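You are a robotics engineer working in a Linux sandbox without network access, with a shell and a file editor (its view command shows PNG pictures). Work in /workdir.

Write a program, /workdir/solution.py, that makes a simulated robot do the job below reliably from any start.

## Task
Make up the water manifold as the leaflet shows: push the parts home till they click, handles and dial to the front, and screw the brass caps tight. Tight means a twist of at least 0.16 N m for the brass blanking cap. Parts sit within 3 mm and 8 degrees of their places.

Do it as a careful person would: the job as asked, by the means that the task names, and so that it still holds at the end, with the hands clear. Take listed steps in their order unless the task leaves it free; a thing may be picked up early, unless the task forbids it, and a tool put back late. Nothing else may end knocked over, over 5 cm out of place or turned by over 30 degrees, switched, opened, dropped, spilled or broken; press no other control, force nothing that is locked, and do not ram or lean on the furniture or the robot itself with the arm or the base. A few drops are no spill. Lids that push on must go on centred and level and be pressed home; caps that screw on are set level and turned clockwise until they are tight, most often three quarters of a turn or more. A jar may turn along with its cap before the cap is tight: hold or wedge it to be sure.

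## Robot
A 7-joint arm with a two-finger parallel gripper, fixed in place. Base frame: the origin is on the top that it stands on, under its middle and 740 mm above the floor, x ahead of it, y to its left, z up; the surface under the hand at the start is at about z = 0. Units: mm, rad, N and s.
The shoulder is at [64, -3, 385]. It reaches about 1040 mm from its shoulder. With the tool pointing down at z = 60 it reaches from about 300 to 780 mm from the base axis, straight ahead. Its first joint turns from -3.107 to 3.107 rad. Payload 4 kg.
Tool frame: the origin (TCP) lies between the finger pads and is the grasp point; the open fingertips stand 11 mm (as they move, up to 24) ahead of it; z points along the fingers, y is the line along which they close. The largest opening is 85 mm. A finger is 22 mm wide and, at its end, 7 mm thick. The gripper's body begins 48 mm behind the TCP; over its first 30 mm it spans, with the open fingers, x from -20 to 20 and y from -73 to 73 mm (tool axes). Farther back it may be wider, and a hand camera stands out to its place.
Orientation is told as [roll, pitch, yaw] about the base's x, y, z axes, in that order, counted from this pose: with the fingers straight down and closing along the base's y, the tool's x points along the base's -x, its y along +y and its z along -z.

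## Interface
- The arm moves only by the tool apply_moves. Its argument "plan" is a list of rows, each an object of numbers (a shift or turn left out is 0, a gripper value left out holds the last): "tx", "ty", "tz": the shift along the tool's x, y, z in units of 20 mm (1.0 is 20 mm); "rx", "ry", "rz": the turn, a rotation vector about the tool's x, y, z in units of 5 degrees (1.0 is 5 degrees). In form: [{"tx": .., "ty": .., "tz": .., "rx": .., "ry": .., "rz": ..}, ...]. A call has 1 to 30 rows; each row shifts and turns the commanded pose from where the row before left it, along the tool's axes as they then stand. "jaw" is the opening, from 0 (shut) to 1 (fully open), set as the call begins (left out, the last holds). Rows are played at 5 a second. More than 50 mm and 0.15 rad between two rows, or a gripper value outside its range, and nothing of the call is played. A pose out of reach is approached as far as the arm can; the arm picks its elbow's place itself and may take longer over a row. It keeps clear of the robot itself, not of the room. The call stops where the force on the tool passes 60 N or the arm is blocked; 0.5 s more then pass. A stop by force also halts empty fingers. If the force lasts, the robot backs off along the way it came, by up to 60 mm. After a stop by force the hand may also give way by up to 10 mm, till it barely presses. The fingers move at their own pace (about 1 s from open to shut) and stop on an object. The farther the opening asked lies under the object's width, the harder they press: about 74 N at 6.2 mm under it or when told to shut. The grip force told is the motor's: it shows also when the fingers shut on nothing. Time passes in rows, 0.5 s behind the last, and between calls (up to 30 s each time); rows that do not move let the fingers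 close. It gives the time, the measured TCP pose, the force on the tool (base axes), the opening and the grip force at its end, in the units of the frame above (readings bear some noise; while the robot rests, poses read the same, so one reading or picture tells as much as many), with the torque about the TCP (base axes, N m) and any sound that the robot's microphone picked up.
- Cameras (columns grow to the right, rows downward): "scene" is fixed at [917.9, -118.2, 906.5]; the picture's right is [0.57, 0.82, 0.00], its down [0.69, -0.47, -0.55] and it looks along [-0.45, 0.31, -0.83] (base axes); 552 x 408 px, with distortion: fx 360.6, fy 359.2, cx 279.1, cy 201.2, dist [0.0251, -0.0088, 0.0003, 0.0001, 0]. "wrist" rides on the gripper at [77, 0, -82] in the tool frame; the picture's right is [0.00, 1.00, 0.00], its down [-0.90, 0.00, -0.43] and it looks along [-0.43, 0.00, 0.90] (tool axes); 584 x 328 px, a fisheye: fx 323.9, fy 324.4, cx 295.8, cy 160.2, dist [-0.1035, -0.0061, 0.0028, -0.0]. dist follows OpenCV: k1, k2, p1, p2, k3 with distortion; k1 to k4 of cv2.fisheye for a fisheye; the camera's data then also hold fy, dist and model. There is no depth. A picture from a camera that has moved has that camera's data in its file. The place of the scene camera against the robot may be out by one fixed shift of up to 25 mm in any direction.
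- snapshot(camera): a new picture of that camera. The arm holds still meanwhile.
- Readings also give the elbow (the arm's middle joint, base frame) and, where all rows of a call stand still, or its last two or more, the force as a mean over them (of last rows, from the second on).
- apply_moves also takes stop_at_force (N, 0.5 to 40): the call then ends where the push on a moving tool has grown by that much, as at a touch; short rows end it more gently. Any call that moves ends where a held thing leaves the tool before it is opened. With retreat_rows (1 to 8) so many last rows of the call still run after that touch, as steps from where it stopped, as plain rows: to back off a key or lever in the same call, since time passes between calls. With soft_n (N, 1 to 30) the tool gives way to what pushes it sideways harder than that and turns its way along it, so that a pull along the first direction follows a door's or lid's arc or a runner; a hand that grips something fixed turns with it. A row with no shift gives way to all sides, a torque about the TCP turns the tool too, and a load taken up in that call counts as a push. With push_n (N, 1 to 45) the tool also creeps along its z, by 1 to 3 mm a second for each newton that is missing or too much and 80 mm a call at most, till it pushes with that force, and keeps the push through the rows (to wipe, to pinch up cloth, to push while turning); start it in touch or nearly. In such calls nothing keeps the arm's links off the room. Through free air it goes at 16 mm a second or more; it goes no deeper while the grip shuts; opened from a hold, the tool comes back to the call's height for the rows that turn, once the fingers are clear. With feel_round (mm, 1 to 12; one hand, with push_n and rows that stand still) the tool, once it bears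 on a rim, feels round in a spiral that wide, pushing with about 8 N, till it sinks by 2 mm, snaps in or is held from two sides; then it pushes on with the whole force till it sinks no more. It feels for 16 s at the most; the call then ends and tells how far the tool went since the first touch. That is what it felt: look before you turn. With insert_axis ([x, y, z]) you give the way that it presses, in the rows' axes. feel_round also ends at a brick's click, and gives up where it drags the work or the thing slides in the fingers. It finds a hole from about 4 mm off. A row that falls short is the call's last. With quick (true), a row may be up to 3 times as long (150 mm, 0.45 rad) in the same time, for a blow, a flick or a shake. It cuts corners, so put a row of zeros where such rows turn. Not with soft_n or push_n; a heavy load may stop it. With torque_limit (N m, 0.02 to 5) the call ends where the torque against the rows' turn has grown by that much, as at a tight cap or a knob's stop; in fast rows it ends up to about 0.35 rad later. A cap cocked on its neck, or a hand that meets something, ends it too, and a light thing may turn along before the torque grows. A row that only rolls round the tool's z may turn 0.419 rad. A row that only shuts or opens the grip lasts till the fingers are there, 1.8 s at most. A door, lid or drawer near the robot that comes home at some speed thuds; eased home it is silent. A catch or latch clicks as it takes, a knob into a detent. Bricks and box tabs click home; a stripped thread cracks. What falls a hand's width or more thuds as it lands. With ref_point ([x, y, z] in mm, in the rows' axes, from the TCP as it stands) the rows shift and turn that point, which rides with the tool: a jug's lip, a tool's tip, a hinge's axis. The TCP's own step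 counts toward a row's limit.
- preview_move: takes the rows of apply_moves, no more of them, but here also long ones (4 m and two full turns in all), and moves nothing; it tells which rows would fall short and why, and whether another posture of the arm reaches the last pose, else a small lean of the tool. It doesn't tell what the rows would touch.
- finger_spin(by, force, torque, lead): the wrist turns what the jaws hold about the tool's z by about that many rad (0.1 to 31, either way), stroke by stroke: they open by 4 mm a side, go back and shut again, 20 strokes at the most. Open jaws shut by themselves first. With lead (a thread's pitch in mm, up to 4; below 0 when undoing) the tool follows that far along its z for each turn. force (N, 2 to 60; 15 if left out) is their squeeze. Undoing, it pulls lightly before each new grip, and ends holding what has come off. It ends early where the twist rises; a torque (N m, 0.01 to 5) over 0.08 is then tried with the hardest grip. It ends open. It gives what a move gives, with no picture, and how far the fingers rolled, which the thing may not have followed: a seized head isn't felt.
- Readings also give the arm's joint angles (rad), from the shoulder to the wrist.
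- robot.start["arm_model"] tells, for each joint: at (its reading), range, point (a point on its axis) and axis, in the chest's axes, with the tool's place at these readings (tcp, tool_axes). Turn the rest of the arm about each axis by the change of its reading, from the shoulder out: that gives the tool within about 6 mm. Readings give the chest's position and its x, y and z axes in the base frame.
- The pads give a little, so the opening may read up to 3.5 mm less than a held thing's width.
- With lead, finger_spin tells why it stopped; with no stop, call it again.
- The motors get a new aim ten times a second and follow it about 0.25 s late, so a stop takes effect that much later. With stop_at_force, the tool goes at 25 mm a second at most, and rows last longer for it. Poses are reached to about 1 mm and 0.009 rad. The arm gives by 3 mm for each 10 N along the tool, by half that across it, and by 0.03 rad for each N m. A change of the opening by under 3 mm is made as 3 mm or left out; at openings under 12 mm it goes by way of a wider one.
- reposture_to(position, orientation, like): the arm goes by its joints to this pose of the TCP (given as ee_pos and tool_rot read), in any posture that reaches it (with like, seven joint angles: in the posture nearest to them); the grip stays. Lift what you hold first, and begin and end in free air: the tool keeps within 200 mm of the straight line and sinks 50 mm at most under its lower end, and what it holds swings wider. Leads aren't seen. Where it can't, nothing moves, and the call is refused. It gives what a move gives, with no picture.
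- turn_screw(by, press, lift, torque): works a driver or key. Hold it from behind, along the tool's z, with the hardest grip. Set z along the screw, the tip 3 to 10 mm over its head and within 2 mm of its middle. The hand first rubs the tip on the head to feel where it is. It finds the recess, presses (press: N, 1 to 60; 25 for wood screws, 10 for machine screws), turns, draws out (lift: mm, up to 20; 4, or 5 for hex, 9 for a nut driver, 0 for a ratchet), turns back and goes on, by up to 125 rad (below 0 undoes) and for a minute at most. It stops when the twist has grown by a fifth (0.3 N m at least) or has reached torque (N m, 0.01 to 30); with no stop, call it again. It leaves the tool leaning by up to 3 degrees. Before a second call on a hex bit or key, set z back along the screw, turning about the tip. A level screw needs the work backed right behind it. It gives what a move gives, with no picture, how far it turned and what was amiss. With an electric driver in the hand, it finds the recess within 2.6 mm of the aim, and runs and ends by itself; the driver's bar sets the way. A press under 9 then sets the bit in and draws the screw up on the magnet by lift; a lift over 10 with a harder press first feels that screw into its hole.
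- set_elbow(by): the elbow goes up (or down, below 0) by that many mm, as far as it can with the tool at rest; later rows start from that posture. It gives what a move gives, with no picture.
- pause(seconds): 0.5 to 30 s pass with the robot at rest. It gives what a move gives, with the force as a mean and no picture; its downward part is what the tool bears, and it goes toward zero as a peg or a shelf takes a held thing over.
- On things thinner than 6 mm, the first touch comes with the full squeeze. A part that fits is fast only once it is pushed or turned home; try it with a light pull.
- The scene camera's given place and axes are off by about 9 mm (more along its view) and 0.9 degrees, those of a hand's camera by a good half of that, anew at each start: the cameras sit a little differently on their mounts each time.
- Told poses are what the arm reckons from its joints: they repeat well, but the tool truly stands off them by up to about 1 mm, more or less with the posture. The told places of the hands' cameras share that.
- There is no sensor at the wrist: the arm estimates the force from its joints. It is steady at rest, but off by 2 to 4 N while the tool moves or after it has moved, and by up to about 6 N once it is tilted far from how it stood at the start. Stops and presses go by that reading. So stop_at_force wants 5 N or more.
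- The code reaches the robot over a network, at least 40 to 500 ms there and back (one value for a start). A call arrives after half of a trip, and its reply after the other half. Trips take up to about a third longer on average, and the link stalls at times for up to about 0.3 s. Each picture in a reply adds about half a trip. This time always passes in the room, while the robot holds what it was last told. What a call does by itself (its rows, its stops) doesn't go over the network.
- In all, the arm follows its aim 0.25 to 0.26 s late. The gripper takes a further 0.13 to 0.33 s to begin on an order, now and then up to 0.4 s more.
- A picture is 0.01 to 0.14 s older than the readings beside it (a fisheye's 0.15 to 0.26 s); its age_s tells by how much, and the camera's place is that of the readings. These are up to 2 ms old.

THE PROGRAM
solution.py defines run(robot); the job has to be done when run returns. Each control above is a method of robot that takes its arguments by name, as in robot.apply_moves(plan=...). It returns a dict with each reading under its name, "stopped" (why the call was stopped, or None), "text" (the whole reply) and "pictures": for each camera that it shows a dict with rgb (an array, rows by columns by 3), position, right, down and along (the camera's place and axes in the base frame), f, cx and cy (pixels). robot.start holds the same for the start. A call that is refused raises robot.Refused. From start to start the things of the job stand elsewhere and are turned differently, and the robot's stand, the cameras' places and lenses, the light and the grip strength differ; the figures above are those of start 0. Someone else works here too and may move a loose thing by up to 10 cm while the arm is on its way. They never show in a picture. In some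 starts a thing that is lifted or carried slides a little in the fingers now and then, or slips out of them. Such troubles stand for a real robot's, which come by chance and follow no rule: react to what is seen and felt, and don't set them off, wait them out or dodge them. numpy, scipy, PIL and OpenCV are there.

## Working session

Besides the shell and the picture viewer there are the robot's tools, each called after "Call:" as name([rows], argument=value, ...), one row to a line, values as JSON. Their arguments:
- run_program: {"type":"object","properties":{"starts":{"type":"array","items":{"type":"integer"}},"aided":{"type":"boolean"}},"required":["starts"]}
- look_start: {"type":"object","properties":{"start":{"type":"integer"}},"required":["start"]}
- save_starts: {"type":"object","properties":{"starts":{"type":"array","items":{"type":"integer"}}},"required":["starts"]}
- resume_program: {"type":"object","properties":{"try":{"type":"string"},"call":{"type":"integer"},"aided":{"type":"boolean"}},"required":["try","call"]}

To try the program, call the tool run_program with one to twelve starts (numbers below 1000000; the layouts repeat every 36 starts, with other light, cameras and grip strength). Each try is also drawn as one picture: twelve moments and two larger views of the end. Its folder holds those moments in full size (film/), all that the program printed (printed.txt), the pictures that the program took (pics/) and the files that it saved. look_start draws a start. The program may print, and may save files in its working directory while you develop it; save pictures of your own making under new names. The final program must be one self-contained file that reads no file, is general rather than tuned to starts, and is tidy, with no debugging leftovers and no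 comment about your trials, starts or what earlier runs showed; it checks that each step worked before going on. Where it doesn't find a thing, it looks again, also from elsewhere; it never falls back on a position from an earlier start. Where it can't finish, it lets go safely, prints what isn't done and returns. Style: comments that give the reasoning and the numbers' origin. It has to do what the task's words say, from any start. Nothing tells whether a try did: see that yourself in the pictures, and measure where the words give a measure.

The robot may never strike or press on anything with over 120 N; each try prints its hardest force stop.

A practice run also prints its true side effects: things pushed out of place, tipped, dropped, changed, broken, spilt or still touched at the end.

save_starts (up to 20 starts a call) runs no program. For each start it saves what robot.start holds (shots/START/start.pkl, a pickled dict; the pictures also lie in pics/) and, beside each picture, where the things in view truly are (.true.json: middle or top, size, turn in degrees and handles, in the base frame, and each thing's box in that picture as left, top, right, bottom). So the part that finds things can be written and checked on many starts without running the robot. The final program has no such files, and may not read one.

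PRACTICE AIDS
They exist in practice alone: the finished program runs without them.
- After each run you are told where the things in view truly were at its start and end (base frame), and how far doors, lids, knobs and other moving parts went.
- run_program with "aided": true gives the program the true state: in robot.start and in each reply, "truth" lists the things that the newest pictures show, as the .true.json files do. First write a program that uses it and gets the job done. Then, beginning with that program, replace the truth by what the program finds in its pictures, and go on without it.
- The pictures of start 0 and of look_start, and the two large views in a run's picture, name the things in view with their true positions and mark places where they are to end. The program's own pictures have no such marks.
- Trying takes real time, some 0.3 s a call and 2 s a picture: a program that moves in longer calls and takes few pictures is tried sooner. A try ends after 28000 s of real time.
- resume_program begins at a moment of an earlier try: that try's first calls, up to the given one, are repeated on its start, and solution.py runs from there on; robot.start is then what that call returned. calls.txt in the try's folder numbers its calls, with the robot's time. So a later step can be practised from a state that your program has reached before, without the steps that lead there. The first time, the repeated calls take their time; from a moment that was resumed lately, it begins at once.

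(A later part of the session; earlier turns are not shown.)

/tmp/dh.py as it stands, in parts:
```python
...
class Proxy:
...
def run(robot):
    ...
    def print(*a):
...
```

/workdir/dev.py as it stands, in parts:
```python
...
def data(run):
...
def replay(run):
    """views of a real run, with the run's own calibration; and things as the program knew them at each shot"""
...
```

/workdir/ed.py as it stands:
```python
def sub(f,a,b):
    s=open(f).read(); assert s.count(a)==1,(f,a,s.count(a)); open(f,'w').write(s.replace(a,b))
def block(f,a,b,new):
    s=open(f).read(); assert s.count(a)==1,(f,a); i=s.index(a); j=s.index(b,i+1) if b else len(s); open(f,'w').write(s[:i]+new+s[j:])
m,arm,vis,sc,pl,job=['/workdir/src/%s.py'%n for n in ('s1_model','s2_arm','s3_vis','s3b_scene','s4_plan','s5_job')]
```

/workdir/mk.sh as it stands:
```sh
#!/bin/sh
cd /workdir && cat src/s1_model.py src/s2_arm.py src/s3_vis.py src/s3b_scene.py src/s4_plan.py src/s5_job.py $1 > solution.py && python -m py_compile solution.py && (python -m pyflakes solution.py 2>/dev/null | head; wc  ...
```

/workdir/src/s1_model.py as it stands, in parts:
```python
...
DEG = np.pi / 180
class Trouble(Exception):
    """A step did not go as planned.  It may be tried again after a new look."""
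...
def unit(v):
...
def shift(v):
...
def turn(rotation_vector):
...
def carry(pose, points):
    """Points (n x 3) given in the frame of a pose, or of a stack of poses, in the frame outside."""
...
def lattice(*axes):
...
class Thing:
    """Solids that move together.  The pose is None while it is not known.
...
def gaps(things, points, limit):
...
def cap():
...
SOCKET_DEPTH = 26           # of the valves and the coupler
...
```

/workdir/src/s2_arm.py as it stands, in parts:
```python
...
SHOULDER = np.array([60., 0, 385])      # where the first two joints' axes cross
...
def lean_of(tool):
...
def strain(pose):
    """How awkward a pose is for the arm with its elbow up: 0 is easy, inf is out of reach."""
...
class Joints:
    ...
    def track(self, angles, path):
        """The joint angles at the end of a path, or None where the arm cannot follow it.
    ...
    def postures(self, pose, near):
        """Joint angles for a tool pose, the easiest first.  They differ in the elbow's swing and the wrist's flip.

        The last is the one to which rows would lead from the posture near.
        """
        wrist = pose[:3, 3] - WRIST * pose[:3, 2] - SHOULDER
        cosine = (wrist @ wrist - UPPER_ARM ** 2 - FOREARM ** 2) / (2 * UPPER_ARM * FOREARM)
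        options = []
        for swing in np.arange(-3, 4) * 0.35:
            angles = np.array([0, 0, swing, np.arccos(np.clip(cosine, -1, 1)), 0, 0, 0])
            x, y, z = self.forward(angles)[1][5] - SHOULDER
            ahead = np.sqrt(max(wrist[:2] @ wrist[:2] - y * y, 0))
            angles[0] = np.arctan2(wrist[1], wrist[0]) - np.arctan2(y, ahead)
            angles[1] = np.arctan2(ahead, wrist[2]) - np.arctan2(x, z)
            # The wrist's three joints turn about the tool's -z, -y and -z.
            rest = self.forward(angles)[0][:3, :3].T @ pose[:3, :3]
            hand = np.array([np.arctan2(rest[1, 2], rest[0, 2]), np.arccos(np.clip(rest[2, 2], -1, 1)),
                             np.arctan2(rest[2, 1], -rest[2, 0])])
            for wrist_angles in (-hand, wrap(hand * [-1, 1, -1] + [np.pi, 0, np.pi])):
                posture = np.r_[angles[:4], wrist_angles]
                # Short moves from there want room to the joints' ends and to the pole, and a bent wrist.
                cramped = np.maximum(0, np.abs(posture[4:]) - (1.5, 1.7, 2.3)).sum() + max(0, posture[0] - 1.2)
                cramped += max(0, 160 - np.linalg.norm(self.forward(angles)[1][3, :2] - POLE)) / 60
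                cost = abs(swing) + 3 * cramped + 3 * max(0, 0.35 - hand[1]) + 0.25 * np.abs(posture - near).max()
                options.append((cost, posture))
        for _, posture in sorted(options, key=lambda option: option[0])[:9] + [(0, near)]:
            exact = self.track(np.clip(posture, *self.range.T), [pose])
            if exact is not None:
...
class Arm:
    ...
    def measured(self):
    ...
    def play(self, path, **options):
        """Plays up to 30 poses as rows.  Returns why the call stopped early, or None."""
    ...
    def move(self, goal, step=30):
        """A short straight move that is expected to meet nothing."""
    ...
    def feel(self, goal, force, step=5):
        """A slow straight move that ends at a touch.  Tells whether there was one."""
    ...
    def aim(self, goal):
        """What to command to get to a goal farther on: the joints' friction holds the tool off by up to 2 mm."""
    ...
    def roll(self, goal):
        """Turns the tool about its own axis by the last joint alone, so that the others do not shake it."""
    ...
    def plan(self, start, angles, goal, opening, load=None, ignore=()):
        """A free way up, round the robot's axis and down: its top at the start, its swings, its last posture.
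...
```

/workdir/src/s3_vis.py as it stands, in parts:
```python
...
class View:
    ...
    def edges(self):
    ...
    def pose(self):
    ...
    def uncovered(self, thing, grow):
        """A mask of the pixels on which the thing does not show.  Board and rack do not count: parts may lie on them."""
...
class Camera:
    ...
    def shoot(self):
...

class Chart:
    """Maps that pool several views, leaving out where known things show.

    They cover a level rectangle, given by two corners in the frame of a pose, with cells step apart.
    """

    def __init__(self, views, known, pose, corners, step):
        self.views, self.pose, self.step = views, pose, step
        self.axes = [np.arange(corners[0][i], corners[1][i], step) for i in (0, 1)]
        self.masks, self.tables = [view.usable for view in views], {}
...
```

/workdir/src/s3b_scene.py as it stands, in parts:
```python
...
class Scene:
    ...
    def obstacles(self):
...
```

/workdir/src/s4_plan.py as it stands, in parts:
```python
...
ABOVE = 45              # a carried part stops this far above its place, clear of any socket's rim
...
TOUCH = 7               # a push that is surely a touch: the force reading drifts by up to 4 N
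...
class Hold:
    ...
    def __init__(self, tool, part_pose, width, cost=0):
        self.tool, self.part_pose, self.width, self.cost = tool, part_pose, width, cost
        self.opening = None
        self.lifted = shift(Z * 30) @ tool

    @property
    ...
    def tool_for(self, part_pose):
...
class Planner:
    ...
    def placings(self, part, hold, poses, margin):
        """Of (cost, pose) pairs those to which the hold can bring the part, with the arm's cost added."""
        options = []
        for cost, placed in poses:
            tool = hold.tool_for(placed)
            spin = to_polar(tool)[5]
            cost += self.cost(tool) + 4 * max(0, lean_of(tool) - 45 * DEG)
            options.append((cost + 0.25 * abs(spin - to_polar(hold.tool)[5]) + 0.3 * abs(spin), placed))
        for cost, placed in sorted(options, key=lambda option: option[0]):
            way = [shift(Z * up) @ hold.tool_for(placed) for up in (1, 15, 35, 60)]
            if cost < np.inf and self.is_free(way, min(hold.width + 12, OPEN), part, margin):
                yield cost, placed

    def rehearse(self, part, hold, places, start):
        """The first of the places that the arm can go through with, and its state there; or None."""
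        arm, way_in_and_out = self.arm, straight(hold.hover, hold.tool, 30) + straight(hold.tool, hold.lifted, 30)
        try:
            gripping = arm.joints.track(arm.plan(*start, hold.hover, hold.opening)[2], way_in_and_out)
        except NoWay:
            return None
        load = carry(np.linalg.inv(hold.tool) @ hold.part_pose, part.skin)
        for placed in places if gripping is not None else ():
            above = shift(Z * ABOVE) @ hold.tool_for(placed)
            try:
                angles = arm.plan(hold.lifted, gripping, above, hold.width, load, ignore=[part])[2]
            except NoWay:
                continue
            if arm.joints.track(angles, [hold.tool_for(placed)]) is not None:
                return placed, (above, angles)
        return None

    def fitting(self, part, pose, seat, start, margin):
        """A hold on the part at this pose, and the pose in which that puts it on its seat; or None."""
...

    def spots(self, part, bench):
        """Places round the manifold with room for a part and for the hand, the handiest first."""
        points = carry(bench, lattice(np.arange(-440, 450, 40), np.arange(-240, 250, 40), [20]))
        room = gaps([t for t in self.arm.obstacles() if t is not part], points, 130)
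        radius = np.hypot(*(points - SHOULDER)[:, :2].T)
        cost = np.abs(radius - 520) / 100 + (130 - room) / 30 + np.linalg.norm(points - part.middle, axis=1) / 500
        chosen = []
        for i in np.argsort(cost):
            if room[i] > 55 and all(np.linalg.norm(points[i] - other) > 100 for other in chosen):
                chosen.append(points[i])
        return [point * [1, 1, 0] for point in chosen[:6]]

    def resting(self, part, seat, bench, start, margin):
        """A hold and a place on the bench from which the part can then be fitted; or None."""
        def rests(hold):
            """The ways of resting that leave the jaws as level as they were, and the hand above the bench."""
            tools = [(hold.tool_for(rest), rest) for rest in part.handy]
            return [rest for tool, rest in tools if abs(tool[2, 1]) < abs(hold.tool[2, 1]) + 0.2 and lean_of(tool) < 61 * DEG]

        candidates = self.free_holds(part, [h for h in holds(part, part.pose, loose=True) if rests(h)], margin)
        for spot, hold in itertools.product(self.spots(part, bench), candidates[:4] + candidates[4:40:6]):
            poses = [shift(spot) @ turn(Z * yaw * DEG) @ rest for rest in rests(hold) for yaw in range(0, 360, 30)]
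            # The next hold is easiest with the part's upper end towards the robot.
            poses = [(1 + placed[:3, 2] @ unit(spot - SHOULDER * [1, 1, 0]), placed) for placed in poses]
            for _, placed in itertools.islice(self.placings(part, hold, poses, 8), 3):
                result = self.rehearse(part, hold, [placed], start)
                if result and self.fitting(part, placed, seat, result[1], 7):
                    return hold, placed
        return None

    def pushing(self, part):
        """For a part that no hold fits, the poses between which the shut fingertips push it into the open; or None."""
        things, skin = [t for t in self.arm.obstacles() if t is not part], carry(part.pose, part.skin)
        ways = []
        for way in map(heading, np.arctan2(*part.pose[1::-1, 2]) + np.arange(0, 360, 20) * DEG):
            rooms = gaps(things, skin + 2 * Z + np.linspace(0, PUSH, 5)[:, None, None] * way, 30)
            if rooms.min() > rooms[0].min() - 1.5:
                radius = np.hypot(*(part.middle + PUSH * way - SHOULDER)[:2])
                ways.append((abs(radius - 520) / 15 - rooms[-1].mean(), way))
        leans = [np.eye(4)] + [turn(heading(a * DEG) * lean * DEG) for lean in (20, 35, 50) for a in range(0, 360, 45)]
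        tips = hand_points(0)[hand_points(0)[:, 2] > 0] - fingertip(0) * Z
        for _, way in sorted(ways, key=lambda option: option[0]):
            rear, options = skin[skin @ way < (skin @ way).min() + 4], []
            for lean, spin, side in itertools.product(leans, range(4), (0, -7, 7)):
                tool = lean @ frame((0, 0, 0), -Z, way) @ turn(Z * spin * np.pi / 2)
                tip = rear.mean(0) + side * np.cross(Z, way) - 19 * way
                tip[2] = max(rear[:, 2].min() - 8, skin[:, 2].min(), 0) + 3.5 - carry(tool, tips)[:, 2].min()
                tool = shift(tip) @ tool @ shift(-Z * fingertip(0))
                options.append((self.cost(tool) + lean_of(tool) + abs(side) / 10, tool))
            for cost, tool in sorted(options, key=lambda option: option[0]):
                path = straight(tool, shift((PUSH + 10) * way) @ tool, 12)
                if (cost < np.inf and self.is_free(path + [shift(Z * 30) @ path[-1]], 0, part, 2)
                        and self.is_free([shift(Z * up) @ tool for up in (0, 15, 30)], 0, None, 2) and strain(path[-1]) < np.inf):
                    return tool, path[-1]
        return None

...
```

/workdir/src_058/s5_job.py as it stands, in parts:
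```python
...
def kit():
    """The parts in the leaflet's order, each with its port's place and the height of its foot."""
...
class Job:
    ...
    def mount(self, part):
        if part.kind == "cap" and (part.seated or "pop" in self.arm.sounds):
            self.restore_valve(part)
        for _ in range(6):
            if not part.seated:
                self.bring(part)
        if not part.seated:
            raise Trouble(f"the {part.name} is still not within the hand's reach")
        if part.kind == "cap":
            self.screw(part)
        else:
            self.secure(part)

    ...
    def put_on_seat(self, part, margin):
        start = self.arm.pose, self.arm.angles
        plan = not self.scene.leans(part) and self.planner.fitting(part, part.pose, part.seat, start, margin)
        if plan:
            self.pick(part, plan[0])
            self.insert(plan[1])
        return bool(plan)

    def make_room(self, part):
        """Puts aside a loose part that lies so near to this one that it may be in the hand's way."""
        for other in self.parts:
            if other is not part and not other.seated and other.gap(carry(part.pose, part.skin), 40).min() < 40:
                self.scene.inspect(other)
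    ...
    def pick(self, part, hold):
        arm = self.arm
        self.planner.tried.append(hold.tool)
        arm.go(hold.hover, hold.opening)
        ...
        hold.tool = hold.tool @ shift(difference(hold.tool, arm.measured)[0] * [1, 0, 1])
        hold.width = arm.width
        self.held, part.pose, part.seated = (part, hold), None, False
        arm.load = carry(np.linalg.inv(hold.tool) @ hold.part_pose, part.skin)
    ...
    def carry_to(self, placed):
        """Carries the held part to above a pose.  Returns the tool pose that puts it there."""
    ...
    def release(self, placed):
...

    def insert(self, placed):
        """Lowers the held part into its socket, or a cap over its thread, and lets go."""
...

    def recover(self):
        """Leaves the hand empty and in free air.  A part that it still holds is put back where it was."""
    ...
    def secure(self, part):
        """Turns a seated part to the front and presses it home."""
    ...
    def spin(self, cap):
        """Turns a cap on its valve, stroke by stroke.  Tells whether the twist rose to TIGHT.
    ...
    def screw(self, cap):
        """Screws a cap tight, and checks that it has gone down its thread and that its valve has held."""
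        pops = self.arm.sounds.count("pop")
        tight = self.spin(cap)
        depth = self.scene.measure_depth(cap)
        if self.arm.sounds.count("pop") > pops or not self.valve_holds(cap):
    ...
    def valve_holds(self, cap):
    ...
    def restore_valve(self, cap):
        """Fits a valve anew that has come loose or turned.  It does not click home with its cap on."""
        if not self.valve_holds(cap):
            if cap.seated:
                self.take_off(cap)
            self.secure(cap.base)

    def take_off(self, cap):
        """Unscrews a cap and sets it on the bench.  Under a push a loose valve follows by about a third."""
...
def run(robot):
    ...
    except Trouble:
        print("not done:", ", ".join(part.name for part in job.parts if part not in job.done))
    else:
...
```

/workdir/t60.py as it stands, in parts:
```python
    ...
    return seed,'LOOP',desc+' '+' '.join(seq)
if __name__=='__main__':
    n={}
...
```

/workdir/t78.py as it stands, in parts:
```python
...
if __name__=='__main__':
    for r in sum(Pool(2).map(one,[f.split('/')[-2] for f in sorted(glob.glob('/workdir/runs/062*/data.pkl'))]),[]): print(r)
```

```bash
cd /workdir; export OMP_NUM_THREADS=1 OPENBLAS_NUM_THREADS=1; cp -r src src_062
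python - <<'E'
from ed import *
# 1. slide check
sub(vis,'''class Chart:
    """Maps that pool''','''def has_slid(thing, before, after):
    """Whether a held thing, whose pose is that at the first view, shows elsewhere in the second.

    Between the jaws it can only move up or down the picture, where a row is some 0.4 mm.  Only the
    directions of the edges along its outline are compared, since polished faces mirror the room.
    """
    def directions(view):
        xx, xy, yy = view.edges.transpose(2, 0, 1)
        return np.dstack([xx - yy, 2 * xy]) / (0.004 + xx + yy)[..., None]

    band = (before.uncovered(thing, -3) - before.uncovered(thing, 3)) * before.usable > 0.5
    first, second = directions(before)[band].ravel(), directions(after)
    return abs(max(range(-40, 41), key=lambda rows: first @ unit(np.roll(second, rows, 0)[band].ravel() + 1e-9))) > 3


class Chart:
    """Maps that pool''')
sub(pl,"""        self.opening = None
        self.lifted""","""        self.opening = None
        self.view = None            # a picture taken as the jaws have shut
        self.lifted""")
sub(job,"""            self.pick(part, plan[0])
            self.insert(plan[1])
""","""            self.pick(part, plan[0])
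            if part.kind == "cap":
                self.set_cap(plan[1])
            else:
                self.insert(plan[1])
            part.seated, part.turned = True, 0
            self.release(plan[1].copy())
""")
sub(job,"""        hold.width = arm.width
        self.held,""","""        hold.width, hold.view = arm.width, part.kind == "cap" and self.camera.shoot()
        self.held,""")
block(job,"    def insert(self, placed):","    def recover(self):",'''    def lower(self, goal, *heights):
        """Lowers the hand to each of these heights above a pose.  Returns the height of a touch, or 0."""
        for height in heights:
            near = height < 5
            if self.arm.feel(self.arm.aim(shift(Z * height) @ goal), TOUCH - near, step=1.5 if near else 3):
                print("  touched at", (self.arm.measured - goal)[:3, 3].round(1), self.arm.force)
                return self.arm.measured[2, 3] - goal[2, 3]
        return 0

    def insert(self, placed):
        """Lowers the held part into its socket, in which it slides freely up to the last millimetre."""
        arm, goal, half_way = self.arm, self.carry_to(placed), SOCKET_DEPTH / 2 + 1
        if self.lower(goal, 36, 29, 7) > half_way:
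            arm.play([arm.pose] * 5, push_n=10, feel_round=6, insert_axis=(-arm.pose[2, :3]).tolist())
            print("  feel_round", arm.reading["stopped"], (arm.measured - goal)[:3, 3].round(1))
            arm.pose = arm.measured
            if arm.pose[2, 3] > goal[2, 3] + half_way:
                arm.move(shift(Z * 30) @ arm.pose)
                raise Trouble(f"the {self.held[0].name} does not go onto its seat")

    def set_cap(self, placed):
        """Lowers the held cap half way over its thread; once let go it slides down the rest by itself.

        Farther down the thread pulls it to the middle, and the hand would then pull the valve askew.
        So would a cap that has slid in the fingers.
        """
        (cap, hold), goal = self.held, self.carry_to(placed)
        touch = self.lower(goal, 20, 12)
        if not touch and has_slid(Thing("cap", cap.solids, hold.part_pose), hold.view, self.camera.shoot()):
            raise Trouble("the cap has slid in the fingers")
        if (touch or self.lower(goal, 7.5, 2.5)) > 4 and not self.is_threaded():
            self.arm.move(shift(Z * 30) @ self.arm.pose)
            raise Trouble("the cap does not go onto its thread")

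    def is_threaded(self):
        """Whether the held cap has caught its thread, by a pull well under the 15 N that lift a valve off."""
        start = self.arm.pose
        if self.open_joints <= 0 and not self.arm.feel(shift(Z * 5) @ start, TOUCH, step=1) and self.open_joints <= 0:
            return False
        self.arm.move(start)
        return True

''')
sub(job,'''        pops = self.arm.sounds.count("pop")
        tight = self.spin(cap)
        depth''','''        pops = self.arm.sounds.count("pop")
        tight = self.open_joints <= 0 and self.spin(cap)
        depth''')
# 3. lost valve
sub(job,'''        if part.kind == "cap" and (part.seated or "pop" in self.arm.sounds):
''','''        if part.kind == "cap" and (part.seated or "pop" in self.arm.sounds or not part.base.seated):
''')
sub(job,'''        if not self.valve_holds(cap):
            if cap.seated:
                self.take_off(cap)
            self.secure(cap.base)
''','''        if not cap.base.seated:
            if cap.seated:
                cap.pose, cap.seated = None, False
            self.clicks_due += 1 - self.open_joints
            self.mount(cap.base)
        elif not self.valve_holds(cap):
            if cap.seated:
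                self.take_off(cap)
            self.secure(cap.base)
''')
sub(job,'''        print("not done:", ", ".join(part.name for part in job.parts if part not in job.done))''',
'''        print("not done:", ", ".join(part.name for part in job.parts if not (part in job.done and part.seated)))''')
# 4. planner
sub(pl,"cost += self.cost(tool) + 4 * max(0, lean_of(tool) - 45 * DEG)","cost += max(self.cost(tool), strain(shift(Z * 60) @ tool)) + 4 * max(0, lean_of(tool) - 45 * DEG)")
sub(pl,"if arm.joints.track(angles, [hold.tool_for(placed)]) is not None:","if arm.joints.track(angles, [hold.tool_for(placed), above, shift(Z * (60 - ABOVE)) @ above]) is not None:")
block(pl,"    def spots(self, part, bench):","    def resting(",'''    def spots(self, part, bench):
        """Costs and places round the manifold with room for a part and for the hand, the handiest first."""
        grid = lattice(np.arange(-440, 450, 40), np.arange(-240, 250, 40), [20])
        points = carry(bench, grid)
        room = gaps([t for t in self.arm.obstacles() if t is not part], points, 130)
        radius = np.hypot(*(points - SHOULDER)[:, :2].T)
        cost = np.abs(radius - 520) / 100 + (130 - room) / 30 + np.linalg.norm(points - part.middle, axis=1) / 500
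        # Near the bench's front edge a part that rolls would fall to the floor.
        cost += np.maximum(0, -120 - grid[:, 1]) / 80
        chosen = []
        for i in np.argsort(cost):
            if room[i] > 55 and all(np.linalg.norm(points[i] - points[j]) > 100 for j in chosen):
                chosen.append(i)
        return [(cost[i], points[i] * [1, 1, 0]) for i in chosen[:6]]

''')
block(pl,"        for spot, hold in itertools.product(self.spots(part, bench)","    def pushing(",'''        options = []
        for (far, spot), hold in itertools.product(self.spots(part, bench), candidates[:4] + candidates[4:40:6]):
            poses = [shift(spot) @ turn(Z * yaw * DEG) @ rest for rest in rests(hold) for yaw in range(0, 360, 30)]
            # The next hold is easiest with the part's upper end towards the robot.
            poses = [(far + hold.cost + placed[:3, 2] @ unit(spot - SHOULDER * [1, 1, 0]), placed) for placed in poses]
            options += [(cost, hold, placed) for cost, placed in itertools.islice(self.placings(part, hold, poses, 8), 3)]
        for _, hold, placed in sorted(options, key=lambda option: option[0]):
            result = self.rehearse(part, hold, [placed], start)
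            if result and self.fitting(part, placed, seat, result[1], 7):
                return hold, placed
        return None

''')
E
cat > t79.py <<'E'
from dev import *
from multiprocessing import Pool
def one(run):
    d,cam,views,world=replay(run); K=kit(); R=[]
    for i,s in enumerate(d['shots']):
        h=s.get('held')
        if not h or K[h['k']].kind!='cap': continue
        p=K[h['k']]; t=Thing(p.name,p.solids,h['tool']@h['in_hand'])
        if h['tag']=='lifted': prev=(i,t); continue
        t0=time.time(); R.append((run[-3:],i,has_slid(prev[1],views[prev[0]],views[i]),round(time.time()-t0,2)))
    return R
if __name__=='__main__':
    print(sum(Pool(2).map(one,[f.split('/')[-2] for f in sorted(glob.glob('/workdir/runs/062*/data.pkl'))]),[]))
E
python t79.py; cat t60.py
```

```text
[('123', 65, False, 0.27), ('123', 72, False, 0.23), ('123', 79, False, 0.18), ('128', 76, True, 0.33), ('128', 83, True, 0.31), ('128', 90, False, 0.52), ('143', 78, False, 0.18), ('143', 85, False, 0.17), ('143', 92, False, 0.18), ('145', 74, False, 0.23), ('145', 83, False, 0.27), ('145', 90, False, 0.24), ('204', 57, False, 0.17), ('204', 64, False, 0.17), ('204', 71, False, 0.2), ('205', 83, False, 0.23), ('205', 91, False, 0.21), ('205', 98, False, 0.31), ('207', 66, False, 0.36), ('207', 89, False, 0.18), ('207', 94, False, 0.17), ('207', 101, False, 0.17), ('207', 121, False, 0.18), ('207', 128, False, 0.17)]
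# planner sweep over fallen poses: t60.py first last [show]
from dev import *
from multiprocessing import Pool
def case(seed):
    rng=np.random.default_rng(seed); l=seed%36
    st=cam0.load(l); B,W=true_world(layout(l)); K=kit(); k=rng.choice([0,1,2,3,4,5,6,4,5,6,7,7,8,9,10,11,11])
    for i,q in enumerate(K):
        p=[t for t in W if t.name==q.name and not getattr(t,'used',0)]
        if not p: continue
        p=p[0]; p.used=1; p.seat=B@shift([q.place[0],0,q.place[1]])@turn(-Z*np.pi/2)
        if i<k: p.pose=p.seat; p.seated=True
        if i==k: part=p
    try: p=part
    except NameError: return None
    others=[t for t in W if t is not p]; m0=p.middle.copy()
    name=rng.choice([n for n in p.rests for _ in range(1 if (is_upright(p.rests[n]) and p.kind!='cap') else 4)])
    for _ in range(200):
        c=m0+(p.seat[:3,3]-m0)*rng.uniform(0,1)+rng.normal(0,50,3); c[2]=0
        loc=np.linalg.inv(B)@np.r_[c,1]; on=abs(loc[0])<BOARD[0] and abs(loc[1])<BOARD[1]
        p.pose=shift(c+12*on*Z)@turn(Z*rng.uniform(0,7))@p.rests[name]@turn(Z*(0 if p.has_front else rng.uniform(0,7)))
        if gaps(others,carry(p.pose,p.skin),3).min()>-0.6: break
    else: return None
    if rng.uniform()<0.4 and not p.has_front and name=='lying':     # rolls until it meets something
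        way=np.cross(Z,p.pose[:3,2])*rng.choice([-1,1])
        for _ in range(150):
            q=shift(way)@p.pose; loc=np.linalg.inv(B)@q@p.bounds.pose
            if gaps(others,carry(q,p.skin)+0.7*Z,3).min()<0 or (on and not(abs(loc[0,3])<BOARD[0] and abs(loc[1,3])<BOARD[1])): break
            p.pose=q
    return l,st,B,W,p,name
def one(seed):
    c=case(seed)
    if not c: return seed,'none',''
    l,st,B,W,p,name=c; others=[t for t in W if t is not p]
    arm=Arm(FakeRobot(st),lambda:W); pl=Planner(arm); t0=time.time()
    cur=from_polar(to_polar(B@DOWN)[0],400,200,0,0,0); start=(cur,arm.plan(arm.pose,arm.angles,cur,85)[2])
    desc='%s %s at %s r%.0f gap%.0f'%(p.name,name,(np.linalg.inv(B)@p.pose@p.bounds.pose)[:3,3].round().tolist(),np.hypot(*(p.middle-SHOULDER)[:2]),gaps(others,carry(p.pose,p.skin),30).min()); seq=[]
    for _ in range(6):
        leans=gaps(others,carry(p.pose,p.skin),3).min()<1.5
        for kind,margin in (('fit',7),('rest',7),('fit',2.5),('rest',2.5),('push',0),('rest',1)):
            r=(not leans and pl.fitting(p,p.pose,p.seat,start,margin)) if kind=='fit' else pl.resting(p,p.seat,B,start,margin) if kind=='rest' else pl.pushing(p)
            if r: break
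        if not r: return seed,'FAIL',desc+' '+' '.join(seq)
        seq.append('%s%.0f'%(kind,margin))
        if kind=='fit': return seed,'ok',desc+' '+' '.join(seq)+' %.0fs'%(time.time()-t0)
        if kind=='rest': p.pose=r[1]
        else:
            p.pose=shift(unit((r[1]-r[0])[:3,3])*PUSH)@p.pose; loc=(np.linalg.inv(B)@p.pose@p.bounds.pose)[:3,3]
            if not(abs(loc[0])<BOARD[0] and abs(loc[1])<BOARD[1]): p.pose=shift(-Z*carry(p.pose,p.skin)[:,2].min().clip(0))@p.pose
    return seed,'LOOP',desc+' '+' '.join(seq)
if __name__=='__main__':
    n={}
    for seed,r,txt in Pool(2).imap_unordered(one,eval(sys.argv[1])):
        key=r+' '+' '.join(w for w in txt.split() if w[:3] in('fit','res','pus')); n[key]=n.get(key,0)+1
        if r not in('ok','none') or len(sys.argv)>2: print(seed,r,txt,flush=True)
    print(sorted(n.items(),key=lambda x:-x[1]))
```

```bash
cd /workdir; export OMP_NUM_THREADS=1 OPENBLAS_NUM_THREADS=1; time timeout 560 python t60.py "range(72)"; ./mk.sh src/d_wrap.py
```

```text
46 FAIL red valve tipped to its thread at [419.0, -166.0, 23.0] r181 gap11 
49 FAIL long pipe lying at [-389.0, 8.0, 7.0] r222 gap8 
[('ok fit7', 31), ('ok rest7 fit7', 30), ('ok rest2 fit7', 5), ('FAIL ', 2), ('ok push0 push0 rest2 fit7', 1), ('ok push0 push0 fit7', 1), ('ok push0 rest7 fit7', 1), ('ok push0 push0 push0 fit7', 1)]
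2247 solution.py
real	5m25.726s
user	9m15.844s
sys	0m2.119s
```

```bash
cd /workdir; export OMP_NUM_THREADS=1 OPENBLAS_NUM_THREADS=1; mv src src_new; cp -r src_062 src; timeout 500 python t60.py "[46,49]" 1; rm -r src; mv src_new src; cat t68.py | head -40
```

```text
46 FAIL red valve tipped to its thread at [419.0, -166.0, 23.0] r181 gap11 
49 FAIL long pipe lying at [-389.0, 8.0, 7.0] r222 gap8 
[('FAIL ', 2)]
# planner on one given pose: t68.py start name x y z yaw(axis, deg) [k seated]
from dev import *
import resource
def world(l,k):
    st=cam0.load(l); B,W=true_world(layout(l)); K=kit()
    for i,q in enumerate(K):
        p=[t for t in W if t.name==q.name and not getattr(t,'used',0)]
        if not p: continue
        p=p[0]; p.used=1; p.seat=B@shift([q.place[0],0,q.place[1]])@turn(-Z*np.pi/2)
        if i<k: p.pose=p.seat; p.seated=True
        if i==k: part=p
    return st,B,W,part
if __name__=='__main__':
    l,k=int(sys.argv[1])%36,int(sys.argv[2]); x,y,z,yaw=map(float,sys.argv[3:7])
    st,B,W,p=world(l,k); p.pose=shift([x,y,z])@turn(Z*yaw*DEG)@p.rests[sys.argv[7] if len(sys.argv)>7 else 'lying']
    arm=Arm(FakeRobot(st),lambda:W); pl=Planner(arm)
    cur=from_polar(to_polar(B@DOWN)[0],400,200,0,0,0); start=(cur,arm.plan(arm.pose,arm.angles,cur,85)[2])
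    print(p.name,p.middle,'gap',gaps([t for t in W if t is not p],carry(p.pose,p.skin),30).min())
    cv2.imwrite('v/a.png',topview(W,p.middle)[:,:,::-1])
    for kind,margin in (('fit',7),('rest',7),('fit',2.5),('rest',2.5),('push',0),('rest',1)):
        t=time.time(); r=pl.fitting(p,p.pose,p.seat,start,margin) if kind=='fit' else pl.resting(p,p.seat,B,start,margin) if kind=='rest' else pl.pushing(p)
        print(kind,margin,bool(r),'%.0fs'%(time.time()-t),resource.getrusage(0).ru_maxrss//1000,'MB',flush=True)
```

```bash
cd /workdir; ./mk.sh src/d_wrap.py
```

```text
2247 solution.py
```

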